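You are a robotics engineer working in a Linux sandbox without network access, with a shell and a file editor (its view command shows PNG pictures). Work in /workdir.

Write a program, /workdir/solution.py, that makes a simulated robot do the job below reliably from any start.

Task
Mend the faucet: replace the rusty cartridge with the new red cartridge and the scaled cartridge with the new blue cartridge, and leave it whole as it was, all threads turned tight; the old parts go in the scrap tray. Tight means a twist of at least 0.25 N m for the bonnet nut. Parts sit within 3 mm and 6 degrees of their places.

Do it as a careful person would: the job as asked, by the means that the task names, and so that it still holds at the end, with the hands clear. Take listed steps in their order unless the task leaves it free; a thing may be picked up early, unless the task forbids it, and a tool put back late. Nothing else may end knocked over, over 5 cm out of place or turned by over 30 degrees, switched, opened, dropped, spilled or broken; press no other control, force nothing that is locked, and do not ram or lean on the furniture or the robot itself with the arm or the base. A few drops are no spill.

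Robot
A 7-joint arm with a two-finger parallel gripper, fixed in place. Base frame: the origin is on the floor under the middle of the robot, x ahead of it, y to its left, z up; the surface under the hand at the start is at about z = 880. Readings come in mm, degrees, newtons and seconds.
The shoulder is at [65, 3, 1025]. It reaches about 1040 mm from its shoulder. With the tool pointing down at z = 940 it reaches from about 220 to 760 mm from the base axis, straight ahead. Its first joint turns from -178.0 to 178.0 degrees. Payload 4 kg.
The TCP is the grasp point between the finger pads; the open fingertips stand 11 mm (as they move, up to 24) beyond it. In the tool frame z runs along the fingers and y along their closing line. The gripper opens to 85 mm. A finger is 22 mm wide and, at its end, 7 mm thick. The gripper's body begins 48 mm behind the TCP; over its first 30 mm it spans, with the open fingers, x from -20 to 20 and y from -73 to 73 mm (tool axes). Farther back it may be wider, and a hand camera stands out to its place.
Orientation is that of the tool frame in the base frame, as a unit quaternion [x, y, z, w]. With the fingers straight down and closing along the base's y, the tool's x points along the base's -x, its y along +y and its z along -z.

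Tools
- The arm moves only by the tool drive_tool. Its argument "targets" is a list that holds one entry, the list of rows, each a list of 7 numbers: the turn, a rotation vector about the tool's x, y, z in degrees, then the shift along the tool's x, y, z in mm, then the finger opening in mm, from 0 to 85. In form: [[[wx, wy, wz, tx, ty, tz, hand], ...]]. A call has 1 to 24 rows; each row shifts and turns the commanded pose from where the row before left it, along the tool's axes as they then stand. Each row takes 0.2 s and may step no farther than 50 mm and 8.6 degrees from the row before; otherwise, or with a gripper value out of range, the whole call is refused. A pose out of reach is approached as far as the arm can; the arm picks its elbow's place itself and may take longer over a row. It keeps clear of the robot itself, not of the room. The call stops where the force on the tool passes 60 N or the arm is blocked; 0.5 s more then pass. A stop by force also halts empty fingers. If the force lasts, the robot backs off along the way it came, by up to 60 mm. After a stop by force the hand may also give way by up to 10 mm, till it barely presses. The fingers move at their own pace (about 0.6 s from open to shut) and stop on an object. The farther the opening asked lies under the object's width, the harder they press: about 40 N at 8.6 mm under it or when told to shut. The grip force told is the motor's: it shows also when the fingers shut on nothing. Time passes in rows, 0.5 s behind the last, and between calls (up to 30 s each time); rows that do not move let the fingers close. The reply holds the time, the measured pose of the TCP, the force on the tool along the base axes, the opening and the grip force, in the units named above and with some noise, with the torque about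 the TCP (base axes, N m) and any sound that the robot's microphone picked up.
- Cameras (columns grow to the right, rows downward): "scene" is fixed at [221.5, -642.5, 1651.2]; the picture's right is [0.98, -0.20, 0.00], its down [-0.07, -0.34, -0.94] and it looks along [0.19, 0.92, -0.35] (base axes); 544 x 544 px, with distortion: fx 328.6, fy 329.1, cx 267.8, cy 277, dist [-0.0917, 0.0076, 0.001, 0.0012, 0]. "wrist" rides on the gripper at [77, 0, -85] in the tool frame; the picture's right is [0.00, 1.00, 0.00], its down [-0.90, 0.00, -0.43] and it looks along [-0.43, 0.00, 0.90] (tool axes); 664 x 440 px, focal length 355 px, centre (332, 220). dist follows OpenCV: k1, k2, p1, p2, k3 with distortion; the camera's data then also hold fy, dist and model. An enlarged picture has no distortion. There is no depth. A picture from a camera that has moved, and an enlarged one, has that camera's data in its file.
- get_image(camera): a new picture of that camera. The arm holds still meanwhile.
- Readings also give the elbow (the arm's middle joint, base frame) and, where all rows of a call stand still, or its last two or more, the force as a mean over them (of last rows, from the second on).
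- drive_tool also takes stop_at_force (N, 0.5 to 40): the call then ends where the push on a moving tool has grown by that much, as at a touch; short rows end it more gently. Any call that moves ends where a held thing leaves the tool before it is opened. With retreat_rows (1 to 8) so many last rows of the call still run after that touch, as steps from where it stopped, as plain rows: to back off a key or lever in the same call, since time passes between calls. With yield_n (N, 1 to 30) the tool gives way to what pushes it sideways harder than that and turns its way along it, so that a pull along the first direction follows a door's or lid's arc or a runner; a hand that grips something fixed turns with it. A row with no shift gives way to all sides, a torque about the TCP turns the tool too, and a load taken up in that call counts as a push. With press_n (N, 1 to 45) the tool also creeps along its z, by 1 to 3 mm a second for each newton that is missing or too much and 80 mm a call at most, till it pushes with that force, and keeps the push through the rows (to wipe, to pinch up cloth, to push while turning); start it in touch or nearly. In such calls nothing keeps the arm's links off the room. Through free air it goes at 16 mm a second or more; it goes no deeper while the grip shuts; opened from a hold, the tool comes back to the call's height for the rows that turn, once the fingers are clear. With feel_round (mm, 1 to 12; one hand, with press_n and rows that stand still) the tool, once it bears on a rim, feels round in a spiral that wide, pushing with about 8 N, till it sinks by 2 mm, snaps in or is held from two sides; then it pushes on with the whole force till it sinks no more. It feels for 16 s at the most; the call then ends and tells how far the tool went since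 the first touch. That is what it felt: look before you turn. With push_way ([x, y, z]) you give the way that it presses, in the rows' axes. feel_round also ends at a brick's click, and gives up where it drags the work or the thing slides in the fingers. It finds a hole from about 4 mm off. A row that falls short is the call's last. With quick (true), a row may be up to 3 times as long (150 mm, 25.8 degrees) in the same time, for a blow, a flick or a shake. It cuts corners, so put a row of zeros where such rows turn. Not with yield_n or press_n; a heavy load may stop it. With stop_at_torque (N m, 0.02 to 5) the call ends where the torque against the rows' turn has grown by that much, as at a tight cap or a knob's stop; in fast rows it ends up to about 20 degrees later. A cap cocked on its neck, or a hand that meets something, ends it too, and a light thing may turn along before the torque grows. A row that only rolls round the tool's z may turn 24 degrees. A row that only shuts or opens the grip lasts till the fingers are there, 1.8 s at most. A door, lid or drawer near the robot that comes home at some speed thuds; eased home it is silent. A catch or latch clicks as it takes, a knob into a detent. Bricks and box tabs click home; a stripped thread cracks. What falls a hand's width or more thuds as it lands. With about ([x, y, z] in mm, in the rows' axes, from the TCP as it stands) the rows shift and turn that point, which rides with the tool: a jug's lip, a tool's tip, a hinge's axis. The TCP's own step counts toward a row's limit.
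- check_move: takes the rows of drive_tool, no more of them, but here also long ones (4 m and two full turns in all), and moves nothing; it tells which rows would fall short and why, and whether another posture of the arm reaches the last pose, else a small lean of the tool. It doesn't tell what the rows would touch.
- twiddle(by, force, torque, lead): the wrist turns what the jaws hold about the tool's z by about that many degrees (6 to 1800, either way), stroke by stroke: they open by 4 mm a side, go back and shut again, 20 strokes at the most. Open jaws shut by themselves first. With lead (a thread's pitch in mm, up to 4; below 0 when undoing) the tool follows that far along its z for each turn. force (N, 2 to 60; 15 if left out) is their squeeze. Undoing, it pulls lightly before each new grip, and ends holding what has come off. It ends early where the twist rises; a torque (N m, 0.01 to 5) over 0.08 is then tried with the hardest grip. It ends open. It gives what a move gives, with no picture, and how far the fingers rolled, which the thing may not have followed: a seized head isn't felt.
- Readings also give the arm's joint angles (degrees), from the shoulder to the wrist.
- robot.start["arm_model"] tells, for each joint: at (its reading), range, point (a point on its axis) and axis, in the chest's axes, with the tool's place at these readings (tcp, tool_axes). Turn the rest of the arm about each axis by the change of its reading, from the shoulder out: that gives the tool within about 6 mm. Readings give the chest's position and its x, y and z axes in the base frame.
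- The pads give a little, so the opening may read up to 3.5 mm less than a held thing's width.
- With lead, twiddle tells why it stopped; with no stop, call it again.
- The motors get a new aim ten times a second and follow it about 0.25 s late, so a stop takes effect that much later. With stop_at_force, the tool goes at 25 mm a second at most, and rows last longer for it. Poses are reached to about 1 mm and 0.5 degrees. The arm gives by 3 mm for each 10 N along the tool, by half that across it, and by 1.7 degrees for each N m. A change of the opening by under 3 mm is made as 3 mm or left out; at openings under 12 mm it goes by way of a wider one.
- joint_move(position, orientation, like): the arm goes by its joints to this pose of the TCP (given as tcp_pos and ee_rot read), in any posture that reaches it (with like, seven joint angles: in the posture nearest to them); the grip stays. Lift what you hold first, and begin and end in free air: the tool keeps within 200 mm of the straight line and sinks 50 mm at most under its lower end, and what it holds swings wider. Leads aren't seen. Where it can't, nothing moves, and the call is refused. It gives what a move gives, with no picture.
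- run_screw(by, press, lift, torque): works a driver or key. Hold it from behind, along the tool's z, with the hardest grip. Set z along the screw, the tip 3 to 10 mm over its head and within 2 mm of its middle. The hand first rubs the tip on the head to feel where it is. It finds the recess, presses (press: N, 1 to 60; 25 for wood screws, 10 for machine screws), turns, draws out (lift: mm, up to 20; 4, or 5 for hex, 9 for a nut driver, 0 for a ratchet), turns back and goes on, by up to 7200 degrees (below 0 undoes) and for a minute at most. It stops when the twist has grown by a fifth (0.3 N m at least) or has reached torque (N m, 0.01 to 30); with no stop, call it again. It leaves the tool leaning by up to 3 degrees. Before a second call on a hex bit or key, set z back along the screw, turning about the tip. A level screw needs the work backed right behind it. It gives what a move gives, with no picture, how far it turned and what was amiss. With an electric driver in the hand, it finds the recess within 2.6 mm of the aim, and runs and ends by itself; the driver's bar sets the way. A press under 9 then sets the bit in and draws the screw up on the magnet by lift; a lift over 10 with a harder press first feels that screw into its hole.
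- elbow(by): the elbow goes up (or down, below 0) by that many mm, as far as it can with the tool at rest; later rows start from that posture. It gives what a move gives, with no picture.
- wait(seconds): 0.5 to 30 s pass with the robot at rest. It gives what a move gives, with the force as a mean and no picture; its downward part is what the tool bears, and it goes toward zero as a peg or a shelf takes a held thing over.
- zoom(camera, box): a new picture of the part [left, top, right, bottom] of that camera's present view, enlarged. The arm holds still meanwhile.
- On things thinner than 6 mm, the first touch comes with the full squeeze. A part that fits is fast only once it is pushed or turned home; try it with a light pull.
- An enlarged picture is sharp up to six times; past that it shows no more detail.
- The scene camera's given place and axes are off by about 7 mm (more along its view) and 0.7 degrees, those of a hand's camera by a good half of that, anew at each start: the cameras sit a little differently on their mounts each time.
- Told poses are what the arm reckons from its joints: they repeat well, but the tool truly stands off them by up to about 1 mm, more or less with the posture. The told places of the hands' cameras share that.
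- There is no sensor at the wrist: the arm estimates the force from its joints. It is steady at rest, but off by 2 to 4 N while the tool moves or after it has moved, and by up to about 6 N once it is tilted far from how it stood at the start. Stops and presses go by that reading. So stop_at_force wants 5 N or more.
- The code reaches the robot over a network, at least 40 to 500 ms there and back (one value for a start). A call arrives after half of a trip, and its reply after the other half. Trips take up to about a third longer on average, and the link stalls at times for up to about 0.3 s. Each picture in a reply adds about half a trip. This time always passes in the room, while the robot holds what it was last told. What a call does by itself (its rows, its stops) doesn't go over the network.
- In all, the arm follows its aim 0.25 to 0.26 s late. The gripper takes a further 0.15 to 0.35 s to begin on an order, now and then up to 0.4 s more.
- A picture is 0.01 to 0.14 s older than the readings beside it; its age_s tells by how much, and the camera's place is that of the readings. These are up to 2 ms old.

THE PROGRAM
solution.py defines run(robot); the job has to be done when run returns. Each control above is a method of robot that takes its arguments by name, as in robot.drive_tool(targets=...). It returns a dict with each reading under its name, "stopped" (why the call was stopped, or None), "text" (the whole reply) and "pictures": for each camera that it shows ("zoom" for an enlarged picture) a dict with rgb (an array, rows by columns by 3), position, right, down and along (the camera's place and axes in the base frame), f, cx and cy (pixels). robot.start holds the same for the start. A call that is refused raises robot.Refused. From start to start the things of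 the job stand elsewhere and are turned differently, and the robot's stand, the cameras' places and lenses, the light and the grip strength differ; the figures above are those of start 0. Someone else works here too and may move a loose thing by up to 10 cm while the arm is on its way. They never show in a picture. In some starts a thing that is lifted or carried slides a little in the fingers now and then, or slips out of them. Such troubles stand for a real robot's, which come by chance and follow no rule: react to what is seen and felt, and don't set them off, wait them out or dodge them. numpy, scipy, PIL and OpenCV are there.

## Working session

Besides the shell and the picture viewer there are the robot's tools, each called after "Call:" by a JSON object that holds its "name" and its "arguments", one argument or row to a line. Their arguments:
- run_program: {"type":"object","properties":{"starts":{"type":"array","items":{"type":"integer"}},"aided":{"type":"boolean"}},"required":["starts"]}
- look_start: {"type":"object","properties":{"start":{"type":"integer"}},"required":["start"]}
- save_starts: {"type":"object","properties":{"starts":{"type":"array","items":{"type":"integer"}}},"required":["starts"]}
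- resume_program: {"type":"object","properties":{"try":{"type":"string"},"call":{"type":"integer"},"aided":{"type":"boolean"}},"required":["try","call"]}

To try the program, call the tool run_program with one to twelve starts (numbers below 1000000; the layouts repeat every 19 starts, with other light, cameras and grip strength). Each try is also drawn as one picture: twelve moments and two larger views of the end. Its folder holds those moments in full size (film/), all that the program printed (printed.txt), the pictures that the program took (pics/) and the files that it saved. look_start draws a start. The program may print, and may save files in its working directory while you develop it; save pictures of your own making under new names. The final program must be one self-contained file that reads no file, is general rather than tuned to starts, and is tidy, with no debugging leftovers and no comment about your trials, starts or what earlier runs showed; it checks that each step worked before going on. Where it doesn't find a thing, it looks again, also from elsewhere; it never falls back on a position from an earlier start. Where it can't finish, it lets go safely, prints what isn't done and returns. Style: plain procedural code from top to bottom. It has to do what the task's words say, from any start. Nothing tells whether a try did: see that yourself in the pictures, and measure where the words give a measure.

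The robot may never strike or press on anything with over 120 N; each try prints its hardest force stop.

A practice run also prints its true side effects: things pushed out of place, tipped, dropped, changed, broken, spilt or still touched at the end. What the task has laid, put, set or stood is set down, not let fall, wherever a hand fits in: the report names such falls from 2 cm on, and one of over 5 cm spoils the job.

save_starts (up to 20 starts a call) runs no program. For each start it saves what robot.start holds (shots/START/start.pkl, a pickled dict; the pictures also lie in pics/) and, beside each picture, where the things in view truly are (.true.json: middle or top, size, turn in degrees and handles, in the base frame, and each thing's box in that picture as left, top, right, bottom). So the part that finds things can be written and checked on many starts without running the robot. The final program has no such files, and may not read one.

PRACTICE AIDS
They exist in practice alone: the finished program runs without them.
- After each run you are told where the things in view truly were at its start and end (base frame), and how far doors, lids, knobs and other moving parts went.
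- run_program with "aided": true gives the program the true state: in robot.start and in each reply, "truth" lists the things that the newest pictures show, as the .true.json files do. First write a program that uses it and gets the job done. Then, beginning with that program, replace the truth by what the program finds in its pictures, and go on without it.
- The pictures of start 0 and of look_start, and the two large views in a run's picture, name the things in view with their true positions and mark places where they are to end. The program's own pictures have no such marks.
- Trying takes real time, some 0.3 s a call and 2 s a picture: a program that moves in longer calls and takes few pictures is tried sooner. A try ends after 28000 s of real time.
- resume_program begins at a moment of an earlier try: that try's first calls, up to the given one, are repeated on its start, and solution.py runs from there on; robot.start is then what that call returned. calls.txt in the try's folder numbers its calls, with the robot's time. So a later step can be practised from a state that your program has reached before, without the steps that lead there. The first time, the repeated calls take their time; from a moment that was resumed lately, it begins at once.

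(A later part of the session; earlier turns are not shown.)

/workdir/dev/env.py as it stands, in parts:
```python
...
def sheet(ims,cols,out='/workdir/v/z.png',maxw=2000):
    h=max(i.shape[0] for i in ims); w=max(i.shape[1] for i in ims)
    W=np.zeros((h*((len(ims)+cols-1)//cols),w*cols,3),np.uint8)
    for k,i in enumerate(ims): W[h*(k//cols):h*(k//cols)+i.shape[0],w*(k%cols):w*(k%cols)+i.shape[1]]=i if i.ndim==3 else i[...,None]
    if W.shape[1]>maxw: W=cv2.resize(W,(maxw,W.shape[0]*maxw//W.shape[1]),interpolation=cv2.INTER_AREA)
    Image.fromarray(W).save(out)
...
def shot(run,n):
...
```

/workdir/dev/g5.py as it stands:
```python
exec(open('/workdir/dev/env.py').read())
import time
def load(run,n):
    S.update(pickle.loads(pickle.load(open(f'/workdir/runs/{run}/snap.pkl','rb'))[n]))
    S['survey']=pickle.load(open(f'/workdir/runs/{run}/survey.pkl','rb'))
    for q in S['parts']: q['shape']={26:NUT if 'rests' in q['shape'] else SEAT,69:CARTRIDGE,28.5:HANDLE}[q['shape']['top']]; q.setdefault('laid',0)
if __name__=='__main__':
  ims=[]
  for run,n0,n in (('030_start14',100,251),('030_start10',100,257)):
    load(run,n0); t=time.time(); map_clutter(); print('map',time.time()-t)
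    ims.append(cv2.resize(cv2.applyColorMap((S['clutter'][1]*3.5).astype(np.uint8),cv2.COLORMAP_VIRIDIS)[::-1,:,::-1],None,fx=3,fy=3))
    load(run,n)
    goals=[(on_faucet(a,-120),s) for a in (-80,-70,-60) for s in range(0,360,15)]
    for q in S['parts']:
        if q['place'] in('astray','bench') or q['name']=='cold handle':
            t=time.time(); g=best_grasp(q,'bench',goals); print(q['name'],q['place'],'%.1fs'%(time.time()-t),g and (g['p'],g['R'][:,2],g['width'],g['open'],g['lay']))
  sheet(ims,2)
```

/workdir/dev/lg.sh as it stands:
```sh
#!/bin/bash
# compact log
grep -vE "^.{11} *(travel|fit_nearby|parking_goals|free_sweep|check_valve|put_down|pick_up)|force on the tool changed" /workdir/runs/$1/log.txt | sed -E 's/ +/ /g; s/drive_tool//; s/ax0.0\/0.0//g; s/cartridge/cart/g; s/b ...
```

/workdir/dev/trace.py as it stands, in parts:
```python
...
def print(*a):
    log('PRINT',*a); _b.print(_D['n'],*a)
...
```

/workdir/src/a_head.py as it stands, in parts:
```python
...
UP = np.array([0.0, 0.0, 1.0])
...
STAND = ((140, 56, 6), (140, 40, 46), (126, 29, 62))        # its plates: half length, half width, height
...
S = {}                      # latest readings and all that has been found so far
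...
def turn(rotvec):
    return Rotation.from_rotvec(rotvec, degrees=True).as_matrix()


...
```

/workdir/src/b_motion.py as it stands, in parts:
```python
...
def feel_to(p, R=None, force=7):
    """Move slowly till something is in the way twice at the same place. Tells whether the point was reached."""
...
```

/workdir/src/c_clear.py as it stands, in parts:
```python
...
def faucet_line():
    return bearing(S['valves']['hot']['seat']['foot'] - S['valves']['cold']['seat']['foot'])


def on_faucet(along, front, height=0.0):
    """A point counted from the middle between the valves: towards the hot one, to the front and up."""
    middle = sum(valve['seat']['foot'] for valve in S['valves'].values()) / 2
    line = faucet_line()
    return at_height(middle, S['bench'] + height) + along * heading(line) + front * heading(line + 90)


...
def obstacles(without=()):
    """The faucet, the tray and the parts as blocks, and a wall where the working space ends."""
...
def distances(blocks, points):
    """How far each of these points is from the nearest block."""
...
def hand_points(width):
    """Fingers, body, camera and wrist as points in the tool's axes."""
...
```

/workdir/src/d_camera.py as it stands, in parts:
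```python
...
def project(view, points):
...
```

View /workdir/v/z.png

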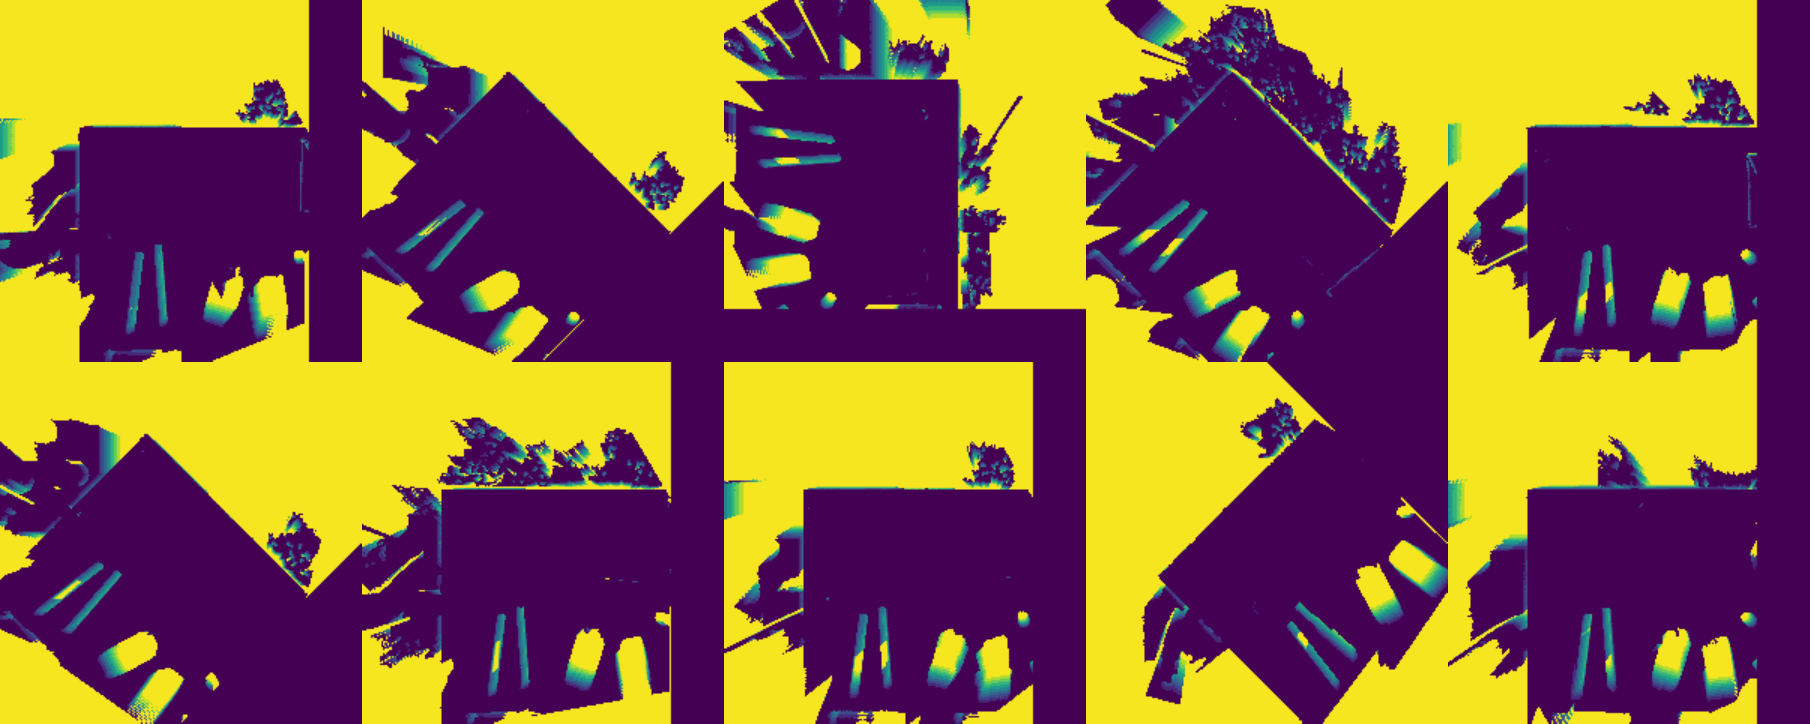

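Call:
{"name": "run_program", "arguments": {
  "starts": [14,10],
  "aided": true
}}

```text
start 14: the program ran to its end; ended at 771 s after 482 calls; force stops 0; side effects: none; picture: runs/031_start14/film.png
truly, at the start (base frame, mm): red cartridge middle [263.0, 40.0, 915.0], turned -134.0 degrees; blue cartridge middle [184.0, 298.0, 915.0], turned -22.0 degrees; bonnet nut middle [532.0, 175.0, 970.0], turned -180.0 degrees; hot lever handle middle [553.0, 175.0, 1009.0], turned -180.0 degrees; bonnet nut middle [328.0, 175.0, 970.0], turned -180.0 degrees; cold lever handle middle [307.0, 175.0, 1009.0], turned -180.0 degrees; faucet scrap top [654.0, 165.0, 884.0], turned 177.0 degrees; faucet stand middle [430.0, 190.0, 985.0], turned -180.0 degrees; scrap tray middle [654.0, 165.0, 895.0], turned 177.0 degrees; copper pipe piece middle [377.0, -100.0, 887.0], turned 94.0 degrees; drain drawer middle [554.0, 176.0, 761.0], slid to 0.0 (shut 0.0, open 344.0)
truly, at the end (base frame, mm): red cartridge middle [263.0, 40.0, 915.0], turned -134.0 degrees; blue cartridge middle [184.0, 298.0, 915.0], turned -22.0 degrees; bonnet nut middle [447.0, 65.0, 902.0], turned 0.0 degrees; hot lever handle middle [551.0, 50.0, 894.0], turned 165.0 degrees; bonnet nut middle [328.0, 175.0, 970.0], turned -180.0 degrees; cold lever handle middle [307.0, 175.0, 1009.0], turned -180.0 degrees; rusty cartridge middle [371.0, 65.0, 915.0], turned -98.0 degrees; faucet scrap top [654.0, 165.0, 884.0], turned 177.0 degrees; faucet stand middle [430.0, 190.0, 985.0], turned -180.0 degrees; copper pipe piece middle [377.0, -100.0, 887.0], turned 94.0 degrees; scrap tray middle [654.0, 165.0, 895.0], turned 177.0 degrees; tool battery middle [545.0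, -125.0, 910.0], turned -17.0 degrees; copper pipe piece middle [308.0, -120.0, 887.0], turned 83.0 degrees; copper coupling middle [746.0, -25.0, 896.0], turned 25.0 degrees; tool battery middle [670.0, -150.0, 910.0], turned 9.0 degrees
truly, parts that move: drain drawer slides from 0 (shut) to 344 (open) mm: 0 at the start, 0 to 0 on the way, 0 at the end; tape drawer slides from 0 (shut) to 344 (open) mm: 0 at the start, 0 to 0 on the way, 0 at the end
381 Trying again: there is no room on the bench for the hot bonnet nut.
392 Trying again: there is no room on the bench for the hot bonnet nut.
402 Trying again: there is no room on the bench for the hot bonnet nut.
413 Trying again: there is no room on the bench for the hot bonnet nut.
423 Trying again: there is no room on the bench for the hot bonnet nut.
435 Trying again: there is no room on the bench for the hot bonnet nut.
447 Trying again: there is no room on the bench for the hot bonnet nut.
458 Trying again: there is no room on the bench for the hot bonnet nut.
470 Trying again: there is no room on the bench for the hot bonnet nut.
482 Trying again: there is no room on the bench for the hot bonnet nut.
CRASH iddle_of(part))):
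                                                                     ~~~~~~~~^^^^^^^^^^^^^^^^^^^^^^^
  File "solution.py", line 1729, in identify
    if _cnt[0]>_LIM[0]: raise RuntimeError('dev limit')
                        ^^^^^^^^^^^^^^^^^^^^^^^^^^^^^^^
RuntimeError: dev limit

start 10: the program ran to its end; ended at 838 s after 444 calls; force stops 0; side effects: none; picture: runs/031_start10/film.png
truly, at the start (base frame, mm): red cartridge middle [450.0, 42.0, 915.0], turned 140.0 degrees; blue cartridge middle [319.0, -24.0, 915.0], turned 23.0 degrees; bonnet nut middle [535.0, -217.0, 970.0], turned 135.0 degrees; hot lever handle middle [550.0, -232.0, 1009.0], turned 135.0 degrees; bonnet nut middle [391.0, -73.0, 970.0], turned 135.0 degrees; cold lever handle middle [376.0, -58.0, 1009.0], turned 135.0 degrees; faucet scrap top [663.0, -306.0, 884.0], turned 114.0 degrees; faucet stand middle [474.0, -134.0, 985.0], turned 135.0 degrees; copper pipe piece middle [231.0, -302.0, 887.0], turned 49.0 degrees
truly, at the end (base frame, mm): blue cartridge middle [319.0, -24.0, 915.0], turned 23.0 degrees; bonnet nut middle [382.0, -265.0, 893.0], turned 133.0 degrees; hot lever handle middle [461.0, -319.0, 894.0], turned 122.0 degrees; bonnet nut middle [391.0, -73.0, 970.0], turned 135.0 degrees; cold lever handle middle [376.0, -58.0, 1009.0], turned 135.0 degrees; rusty cartridge middle [272.0, -124.0, 915.0], turned 178.0 degrees; faucet scrap top [663.0, -306.0, 884.0], turned 114.0 degrees; faucet stand middle [474.0, -134.0, 985.0], turned 135.0 degrees; copper pipe piece middle [231.0, -302.0, 887.0], turned 49.0 degrees; tool battery middle [333.0, -438.0, 910.0], turned -62.0 degrees; copper pipe piece middle [168.0, -267.0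, 887.0], turned 38.0 degrees; scrap tray middle [663.0, -306.0, 895.0], turned 114.0 degrees; tool battery middle [403.0, -544.0, 910.0], turned -36.0 degrees; copper coupling middle [546.0, -509.0, 896.0], turned -20.0 degrees; thirty amp fuse middle [495.0, -625.0, 887.0], turned -13.0 degrees; thread tape spool middle [607.0, -591.0, 888.0], turned 18.0 degrees
truly, parts that move: drain drawer slides from 0 (shut) to 344 (open) mm: 0 at the start, 0 to 0 on the way, 0 at the end; tape drawer slides from 0 (shut) to 344 (open) mm: 0 at the start, 0 to 0 on the way, 0 at the end
306 Trying again: the rusty cartridge slipped out of the fingers.
335 Trying again: the hand has no room to take the rusty cartridge.
355 Trying again: the fingers met something on their way round the rusty cartridge.
376 Trying again: the fingers met something on their way round the rusty cartridge.
CRASH .py", line 1735, in _run
    drop(part,*args); recover(part)
    ~~~~^^^^^^^^^^^^
  File "solution.py", line 1704, in drop
    locate(part)
    ~~~~~~^^^^^^
  File "solution.py", line 1175, in locate
    raise Trouble(f"the {part['name']} has moved")
<run_path>.Trouble: the hot bonnet nut has moved
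```

```bash
cd /workdir; cat > dev/rl.sh <<'E'
#!/bin/bash
# recovery log
bash /workdir/dev/lg.sh $1 ${2:-215} | sed -n "/${3:-DROPPED}/,\$p" | grep -vE "multi|inhand|collar_colour|feel_to.*True|draw_off|^ [0-9]+ [0-9]+ (bring|search) |follow_valve|fit_tray" | sed -E 's/\(\{\} \{\} \{\}\) \{\} \[[^]]*\] \[[^]]*\]//; s/ bench \[[0-9]+\]//; s/np.//g'
E
for r in 031_start14 031_start10; do bash dev/rl.sh $r | head -60; echo; done
```

```text
 239 347 DROPPED rusty cart [ 470.1 64.4 1008.9]
 256 369 changed_spots rusty cart -> [7] 1.09[500. 40. 898.] 0.27[375. 185. 956.] 0.23[-20. 45. 898.] 0.18[330. 130. 898.] 0.17[440. 140. 956.] 0.15[-10. -60. 898.] 0.12[370. 250. 898.] 
 264 384 fit_anyhow  -> (0.61 [501.66 70.22 890.6 ] ax-100.2/80.3) mid [502.38 36.22 896.41] z [ 0.02 -0.99 0.17] x [-0.03 -0.17 -0.99] cpu5.4
 264 384 identify rusty cart [499.79 39.68 897.7 ] -> True astray T[503.0, 36.0, 896.0] yaw5.0 tilt80 z[872.0, 921.0] cpu5.6
 267 394 best_grasp rusty cart -> {} p [502.94 9.61 906.81] z [-0.01 0.41 -0.91] yaw 91 w 9.6/27 lay False 
 270 398 sight rusty cart 6 -> ([501.49 70.32 890.6 ] ax-100.2/80.3) T[503.0, 36.0, 896.0] yaw5.0 tilt80 z[872.0, 921.0] 
 284 419 has_slid rusty cart -> False hold [48.81 -0. 39.48] pitch -56.4 | p [374.44 61.82 956.45] ax-28.3/56.3 T[370.0, 65.0, 928.0] yaw-98.0 tilt0 z[893.0, 962.0] 
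 286 423 feel_to [375.18 62.05 937.2 ] ax-28.2/56.4 -> False at [375.8 62. 943.3] F [ 1.5 -2.2 0.1] 
 292 430 sight rusty cart 14 -> ([370.39 64.34 879.7 ] ax150.0/0.0) T[371.0, 65.0, 915.0] yaw-98.0 tilt0 z[880.0, 949.0] 
 292 430 RECOVERED rusty cart T[371.0, 65.0, 915.0] yaw-98.0 tilt0 z[880.0, 949.0]
 295 432 sight hot nut 14 -> ([449.4 54.34 879.7 ] ax-15.0/0.0) T[450.0, 54.0, 893.0] yaw-173.0 tilt0 z[880.0, 906.0] 
 298 437 best_grasp hot nut -> {} p [449.4 54.34 904.2 ] z [-0. -0. -1.] yaw 115 w 42.8/60 lay False 
 301 441 sight hot nut 6 -> ([449.95 53.66 879.7 ] ax-15.0/0.0) T[450.0, 54.0, 893.0] yaw-173.0 tilt0 z[880.0, 906.0] 
 313 458 DROPPED hot nut [430.3 54.2 970.3]
 331 485 changed_spots hot nut -> ((1.4907526 [459.79 -5.32 897.7 ]) (0.319254 [534.79 109.68 897.7 ]) (0.13523276 [369.79 174.68 955.7 ])) 1.49[460. -5. 898.] 0.32[535. 110. 898.] 0.14[370. 175. 956.] 
 339 500 fit_anyhow  -> (0.57 [456.39 -9.88 906.61] ax-130.2/0.9) mid [456.43 -10.07 893.61] z [ 0. -0.02 -1. ] x [-0.65 -0.76 0.01] cpu4.4
 339 500 identify hot nut [459.79 -5.32 897.7 ] -> True astray - cpu4.6
 342 512 best_grasp hot nut -> {} p [454.91 -12.09 903.87] z [ 0.48 0.56 -0.68] yaw 50 w 42.8/60 lay True 
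 345 516 sight hot nut 6 -> ([456.57 -9.74 906.61] ax-130.2/0.9) - 
 361 538 has_slid hot nut -> True hold [ 2.33 -0.27 0.62] pitch -40.3 | p [448.11 59.06 917.88] ax-29.7/41.8 T[439.0, 65.0, 915.0] yaw60.0 tilt91 z[884.0, 946.0] 
 369 551 feel_to [449.64 52.34 898.23] ax-89.9/49.7 -> False at [449.3 52.5 903.5] F [ 1.7 -2.9 -0.5] 
 379 565 fit_anyhow  -> (0.60 [446.8 52.49 902.17] ax88.8/89.7) mid [446.91 65.49 902.23] z [0.01 1. 0. ] x [ 0. 0. -1.] cpu3.9
 379 565 identify hot nut [449.9 64.3 901.05] -> True astray T[447.0, 65.0, 902.0] yaw0.0 tilt90 z[871.0, 932.0] cpu4.1
 381 571 !! parking_goals Trouble('there is no room on the bench for the hot nut')
 381 571 PRINT Trying again: there is no room on the bench for the hot nut.
 390 585 fit_anyhow  -> (0.57 [447.16 52.27 901.93] ax90.2/89.3) mid [447.08 65.27 902.09] z [-0.01 1. 0.01] x [-0. 0.01 -1. ] cpu3.9
 390 585 identify hot nut [446.91 65.49 902.23] -> True astray T[447.0, 65.0, 902.0] yaw0.0 tilt90 z[871.0, 932.0] cpu4.1
 392 593 !! parking_goals Trouble('there is no room on the bench for the hot nut')
 392 593 PRINT Trying again: there is no room on the bench for the hot nut.
 400 606 fit_anyhow  -> (0.57 [447.08 52.25 902.03] ax90.5/89.5) mid [446.96 65.25 902.15] z [-0.01 1. 0.01] x [-0. 0.01 -1. ] cpu4.2
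 400 606 identify hot nut [447.08 65.27 902.09] -> True astray T[447.0, 65.0, 902.0] yaw0.0 tilt90 z[871.0, 932.0] cpu4.3
 402 614 !! parking_goals Trouble('there is no room on the bench for the hot nut')
 402 614 PRINT Trying again: there is no room on the bench for the hot nut.
 411 628 fit_anyhow  -> (0.54 [446.92 52.36 902.02] ax89.4/89.7) mid [446.83 65.35 902.08] z [-0.01 1. 0.01] x [ 0. 0.01 -1. ] cpu3.9
 411 628 identify hot nut [446.96 65.25 902.15] -> True astray T[447.0, 65.0, 902.0] yaw0.0 tilt90 z[871.0, 932.0] cpu4.0
 413 636 !! parking_goals Trouble('there is no room on the bench for the hot nut')
 413 636 PRINT Trying again: there is no room on the bench for the hot nut.
 421 648 fit_anyhow  -> (0.56 [447.08 52.31 902.11] ax90.7/89.5) mid [446.96 65.31 902.23] z [-0.01 1. 0.01] x [-0. 0.01 -1. ] cpu4.2
 421 648 identify hot nut [446.83 65.35 902.08] -> True astray T[447.0, 65.0, 902.0] yaw0.0 tilt90 z[871.0, 932.0] cpu4.4
 423 657 !! parking_goals Trouble('there is no room on the bench for the hot nut')
 423 657 PRINT Trying again: there is no room on the bench for the hot nut.
 432 670 fit_anyhow  -> (0.57 [447.01 52.47 901.94] ax97.2/89.4) mid [446.92 65.47 902.08] z [-0.01 1. 0.01] x [-0. 0.01 -1. ] cpu4.4
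 432 670 identify hot nut [446.96 65.31 902.23] -> True astray T[447.0, 65.0, 902.0] yaw0.0 tilt90 z[871.0, 932.0] cpu4.6
 435 680 !! parking_goals Trouble('there is no room on the bench for the hot nut')
 435 680 PRINT Trying again: there is no room on the bench for the hot nut.
 444 693 fit_anyhow  -> (0.56 [447.13 52.29 902.15] ax90.5/89.5) mid [446.98 65.29 902.27] z [-0.01 1. 0.01] x [-0. 0.01 -1. ] cpu4.5
 444 693 identify hot nut [446.92 65.47 902.08] -> True astray T[447.0, 65.0, 902.0] yaw0.0 tilt90 z[871.0, 932.0] cpu4.7
 447 703 !! parking_goals Trouble('there is no room on the bench for the hot nut')
 447 703 PRINT Trying again: there is no room on the bench for the hot nut.
 456 716 fit_anyhow  -> (0.55 [447.11 52.23 901.91] ax95.6/89.4) mid [446.99 65.23 902.05] z [-0.01 1. 0.01] x [-0. 0.01 -1. ] cpu4.2
 456 716 identify hot nut [446.98 65.29 902.27] -> True astray T[447.0, 65.0, 902.0] yaw0.0 tilt90 z[871.0, 932.0] cpu4.4
 458 725 !! parking_goals Trouble('there is no room on the bench for the hot nut')
 458 725 PRINT Trying again: there is no room on the bench for the hot nut.
 467 738 fit_anyhow  -> (0.55 [447.04 52.44 901.98] ax90.5/89.2) mid [446.91 65.44 902.15] z [-0.01 1. 0.01] x [-0. 0.01 -1. ] cpu4.5
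 467 738 identify hot nut [446.99 65.23 902.05] -> True astray T[447.0, 65.0, 902.0] yaw0.0 tilt90 z[871.0, 932.0] cpu4.7
 470 748 !! parking_goals Trouble('there is no room on the bench for the hot nut')
 470 748 PRINT Trying again: there is no room on the bench for the hot nut.
 480 762 fit_anyhow  -> (0.57 [447.03 52.38 902.17] ax90.4/89.5) mid [446.92 65.38 902.28] z [-0.01 1. 0.01] x [-0. 0.01 -1. ] cpu4.4
 480 762 identify hot nut [446.91 65.44 902.15] -> True astray T[447.0, 65.0, 902.0] yaw0.0 tilt90 z[871.0, 932.0] cpu4.6
 482 770 !! parking_goals Trouble('there is no room on the bench for the hot nut')

 238 417 DROPPED rusty cart [ 414. -250.5 1009.5]
 253 441 changed_spots rusty cart -> ((0.9238503 [ 443.6 -344.42 897.75]) (0.7649384 [ 378.6 -279.42 897.75]) (0.31196612 [ 493.6 -264.42 897.75])) 0.92[ 444. -344. 898.] 0.76[ 379. -279. 898.] 0.31[ 494. -264. 898.
 262 462 fit_anyhow  -> (0.52 [ 438.59 -320.04 890.79] ax-68.9/80.4) mid [ 456.13 -349.18 896.57] z [ 0.51 -0.84 0.17] x [ 0.06 -0.16 -0.99] cpu5.9
 262 462 identify rusty cart [ 443.6 -344.42 897.75] -> True astray T[456.0, -350.0, 896.0] yaw-150.0 tilt80 z[875.0, 918.0] cpu6.1
 264 472 best_grasp rusty cart -> {} p [ 469.38 -371.17 912.53] z [ 0.21 -0.35 -0.91] yaw -59 w 9.6/27 lay True 
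 267 477 sight rusty cart 6 -> ([ 438.07 -320.21 890.79] ax-68.9/80.4) T[456.0, -350.0, 896.0] yaw-150.0 tilt80 z[875.0, 918.0] 
 279 497 has_slid rusty cart -> False hold [-63.57 0. -4.23] pitch 75.7 | p [ 335.74 -210.64 920.43] ax-104.8/14.3 T[342.0, -183.0, 909.0] yaw165.0 tilt90 z[893.0, 925.0] 
 281 502 feel_to [ 335.5 -209.88 901.32] ax-105.0/14.3 -> False at [ 335.5 -209.3 905.8] F [ 0.5 -0.8 0.4] 
 291 518 fit_anyhow  -> (0.58 [ 354.91 -146.22 891.01] ax-104.0/80.2) mid [ 346.42 -179.14 896.87] z [-0.25 -0.95 0.17] x [-0.04 -0.16 -0.99] cpu5.2
 291 518 identify rusty cart [ 342.74 -182.68 894.74] -> True astray T[346.0, -179.0, 896.0] yaw163.0 tilt80 z[873.0, 920.0] cpu5.4
 293 528 best_grasp rusty cart -> {} p [ 347.53 -174.84 905.95] z [ 0.15 0.57 -0.81] yaw -104 w 30.0/47 lay False 
 296 534 sight rusty cart 6 -> ([ 354.72 -146.29 891.01] ax-104.0/80.2) T[346.0, -179.0, 896.0] yaw163.0 tilt80 z[873.0, 920.0] 
 306 553 >  {} stop: stopped in row 8: the held thing left the tool; the commanded pose is [] [ 275.5 -133.5 991. ] F [ 0.5 -1.1 0.5] Tz -0.05 w 0.0 
 306 553 !! travel Trouble('the rusty cart slipped out of the fingers')
 306 553 !! put_down Trouble('the rusty cart slipped out of the fingers')
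 306 553 PRINT Trying again: the rusty cart slipped out of the fingers.
 322 580 changed_spots rusty cart -> ((1.2888253 [ 303.6 -104.42 897.75]) (0.77638096 [ 378.6 -279.42 897.75]) (0.44824448 [ 383.6 -114.42 955.75]) (0.25817168 [ 493.6 -264.42 897.75])) 1.29[ 304. -104. 898.] 0.78[ 
 332 601 fit_anyhow  -> (0.59 [ 293.96 -121.53 891.12] ax80.7/80.3) mid [299.45 -87.97 896.96] z [0.16 0.97 0.17] x [ 0.03 0.17 -0.99] cpu5.1
 332 601 identify rusty cart [ 303.6 -104.42 897.75] -> True astray T[299.0, -88.0, 896.0] yaw168.0 tilt80 z[872.0, 921.0] cpu5.5
 335 614 best_grasp rusty cart -> None None 
 335 614 PRINT Trying again: the hand has no room to take the rusty cart.
 345 636 fit_anyhow  -> (0.59 [ 294.03 -121.69 891.21] ax70.1/80.3) mid [299.5 -88.12 897.04] z [0.16 0.97 0.17] x [ 0.06 0.16 -0.99] cpu5.4
 345 636 identify rusty cart [299.45 -87.97 896.96] -> True astray T[299.0, -88.0, 896.0] yaw168.0 tilt80 z[872.0, 921.0] cpu5.6
 348 649 best_grasp rusty cart -> {} p [298.77 -92.56 906.88] z [ 0.07 0.4 -0.91] yaw 81 w 30.0/47 lay True 
 351 653 sight rusty cart 6 -> ([ 294.03 -122.12 891.21] ax70.1/80.3) T[299.0, -88.0, 896.0] yaw168.0 tilt80 z[872.0, 921.0] 
 354 660 feel_to [298.77 -92.56 906.88] ax80.7/24.0 -> False at [299.2 -92.9 910. ] F [-0.3 -1.7 -0.4] 
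 355 662 !! pick_up Trouble('the fingers met something on their way round the rusty cart')
 355 662 PRINT Trying again: the fingers met something on their way round the rusty cart.
 364 681 fit_anyhow  -> (0.61 [ 293.9 -121.86 891.1 ] ax98.9/80.2) mid [299.38 -88.31 897. ] z [0.16 0.97 0.17] x [-0.03 0.18 -0.98] cpu5.2
 364 681 identify rusty cart [299.5 -88.12 897.04] -> True astray T[299.0, -88.0, 896.0] yaw168.0 tilt80 z[872.0, 921.0] cpu5.4
 367 691 best_grasp rusty cart -> {} p [298.65 -92.75 906.84] z [ 0.07 0.4 -0.91] yaw 81 w 30.0/47 lay True 
 370 695 sight rusty cart 6 -> ([ 294.12 -121.89 891.1 ] ax98.9/80.2) T[299.0, -88.0, 896.0] yaw168.0 tilt80 z[872.0, 921.0] 
 375 704 feel_to [298.65 -92.75 906.84] ax80.7/24.0 -> False at [298.8 -92.8 909.8] F [-0.4 -2.2 -0.9] 
 376 706 !! pick_up Trouble('the fingers met something on their way round the rusty cart')
 376 706 PRINT Trying again: the fingers met something on their way round the rusty cart.
 385 725 fit_anyhow  -> (0.64 [ 293.66 -121.8 891.01] ax99.4/80.3) mid [299.25 -88.26 896.85] z [0.16 0.97 0.17] x [-0.03 0.18 -0.98] cpu5.8
 385 725 identify rusty cart [299.38 -88.31 897. ] -> True astray T[299.0, -88.0, 896.0] yaw168.0 tilt80 z[872.0, 921.0] cpu6.0
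 387 734 best_grasp rusty cart -> {} p [298.49 -92.84 907.22] z [ 0.1 0.58 -0.81] yaw 81 w 30.0/38 lay True 
 390 738 sight rusty cart 6 -> ([ 294.01 -122.11 891.01] ax99.4/80.3) T[299.0, -88.0, 896.0] yaw168.0 tilt80 z[872.0, 921.0] 
 403 764 has_slid rusty cart -> False hold [-33.25 -0. -4.39] pitch 63.6 | p [ 322.22 -173.87 919.71] ax-150.0/26.6 T[319.0, -175.0, 908.0] yaw-60.0 tilt90 z[889.0, 927.0] 
 405 769 feel_to [ 322.2 -172.91 900.6 ] ax-150.2/26.4 -> False at [ 322.3 -172.4 906.3] F [-1.6 0.7 1.3] 
 415 786 fit_anyhow  -> (0.56 [ 356.66 -161.52 891.05] ax-149.5/80.3) mid [ 330.03 -182.66 896.9 ] z [-0.77 -0.61 0.17] x [-0.15 -0.09 -0.99] cpu5.9
 415 786 identify rusty cart [ 319.84 -174.36 894.72] -> True astray T[329.0, -183.0, 896.0] yaw-68.0 tilt80 z[870.0, 922.0] cpu6.1
 417 794 best_grasp rusty cart -> {} p [ 309.19 -199.21 906.81] z [ 0.46 0.37 -0.81] yaw 38 w 9.6/27 lay False 
 420 798 sight rusty cart 6 -> ([ 356.29 -161.83 891.05] ax-149.5/80.3) T[329.0, -183.0, 896.0] yaw-68.0 tilt80 z[870.0, 922.0] 
 434 822 has_slid rusty cart -> False hold [39.84 -0. 48.88] pitch -44.2 | p [ 277.71 -126.19 956.69] ax-29.0/43.9 T[272.0, -124.0, 929.0] yaw-179.0 tilt1 z[894.0, 963.0] 
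 436 827 feel_to [ 277.59 -125.97 937.57] ax-29.2/44.2 -> False at [ 277. -126.2 942.6] F [-0.6 -0.2 0.7] 
 442 834 sight rusty cart 14 -> ([ 271.99 -123.47 879.75] ax150.0/0.0) T[272.0, -124.0, 915.0] yaw178.0 tilt0 z[880.0, 949.0] 
 442 834 RECOVERED rusty cart T[272.0, -124.0, 915.0] yaw178.0 tilt0 z[880.0, 949.0]
 444 837 sight hot nut 14 -> None T[382.0, -265.0, 893.0] yaw133.0 tilt0 z[880.0, 906.0] 
 444 837 Traceback (most recent call last):
 File "solution.py", line 1691, in run
 try: _run(_Proxy(robot))
 ~~~~^^^^^^^^^^^^^^^
 File "solution.py", line 1735, in _run
 drop(part,*args); recover(part)
 ~~~~^^^^^^^^^^^^
 File "solution.py", line 1704, in drop
 locate(part)
 ~~~~~~^^^^^^
```

```bash
cd /workdir; cat > dev/g7.py <<'E'
__name__='x'
exec(open('/workdir/dev/g5.py').read())
run='031_start10'
load(run,353); S['clutter']=pickle.load(open(f'runs/{run}/clutter.pkl','rb'))
part=[q for q in S['parts'] if q['place']=='astray'][0]
p,R=part['misses'][-1]; print(p)
pts=np.array([299.2,-92.9,910.])+hand_points(47)@R.T
d=distances(obstacles([part]),pts); loc=(pts-on_faucet(0,0))@turn(faucet_line()*UP)
for k in np.argsort(d)[:6]: print(d[k],loc[k],hand_points(47)[k])
print(np.sort(loc[:,2])[:6])
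ims=[]
for n in (326,329,332,351):
  try:
    v,m=shot(run,n)
    im=cv2.resize(v['rgb'],None,fx=1.4,fy=1.4); im=(255*(im/255.)**0.6).astype(np.uint8)
    for (a,f,h),col in zip(STAND,((0,255,0),(255,0,255),(255,255,0))):
        q=np.vstack([np.linspace(on_faucet(*c0,h),on_faucet(*c1,h),120) for c0,c1 in (((a,f),(a,-f)),((a,-f),(-a,-f)),((-a,-f),(-a,f)),((-a,f),(a,f)))])
        for u in project(v,q): cv2.circle(im,(int(u[0]*1.4),int(u[1]*1.4)),1,col,-1)
    for u in project(v,pts[loc[:,2]<14]): cv2.circle(im,(int(u[0]*1.4),int(u[1]*1.4)),3,(255,0,0),-1)
    ims.append(im)
  except KeyError: print(n)
sheet(ims,2)
E
python3 dev/g7.py
```

```text
[298.77 -92.56 906.88]
3.196968 [-133.96  -43.2    15.66] [11.   36.5  20.86]
3.6040335 [-122.25  -59.53    6.72] [-11.    36.5   20.86]
5.1897583 [-128.11  -51.36   11.19] [ 0.   36.5  20.86]
5.9862885 [-138.67  -58.94   11.19] [ 0.   23.5  20.86]
6.331447 [-103.78  -45.83   48.48] [  6.33  59.5  -17.14]
7.3844147 [-130.96  -47.38   27.24] [11.  36.5  8.2]
[ 6.72  6.72  6.72  6.72 11.19 11.19]
329
```

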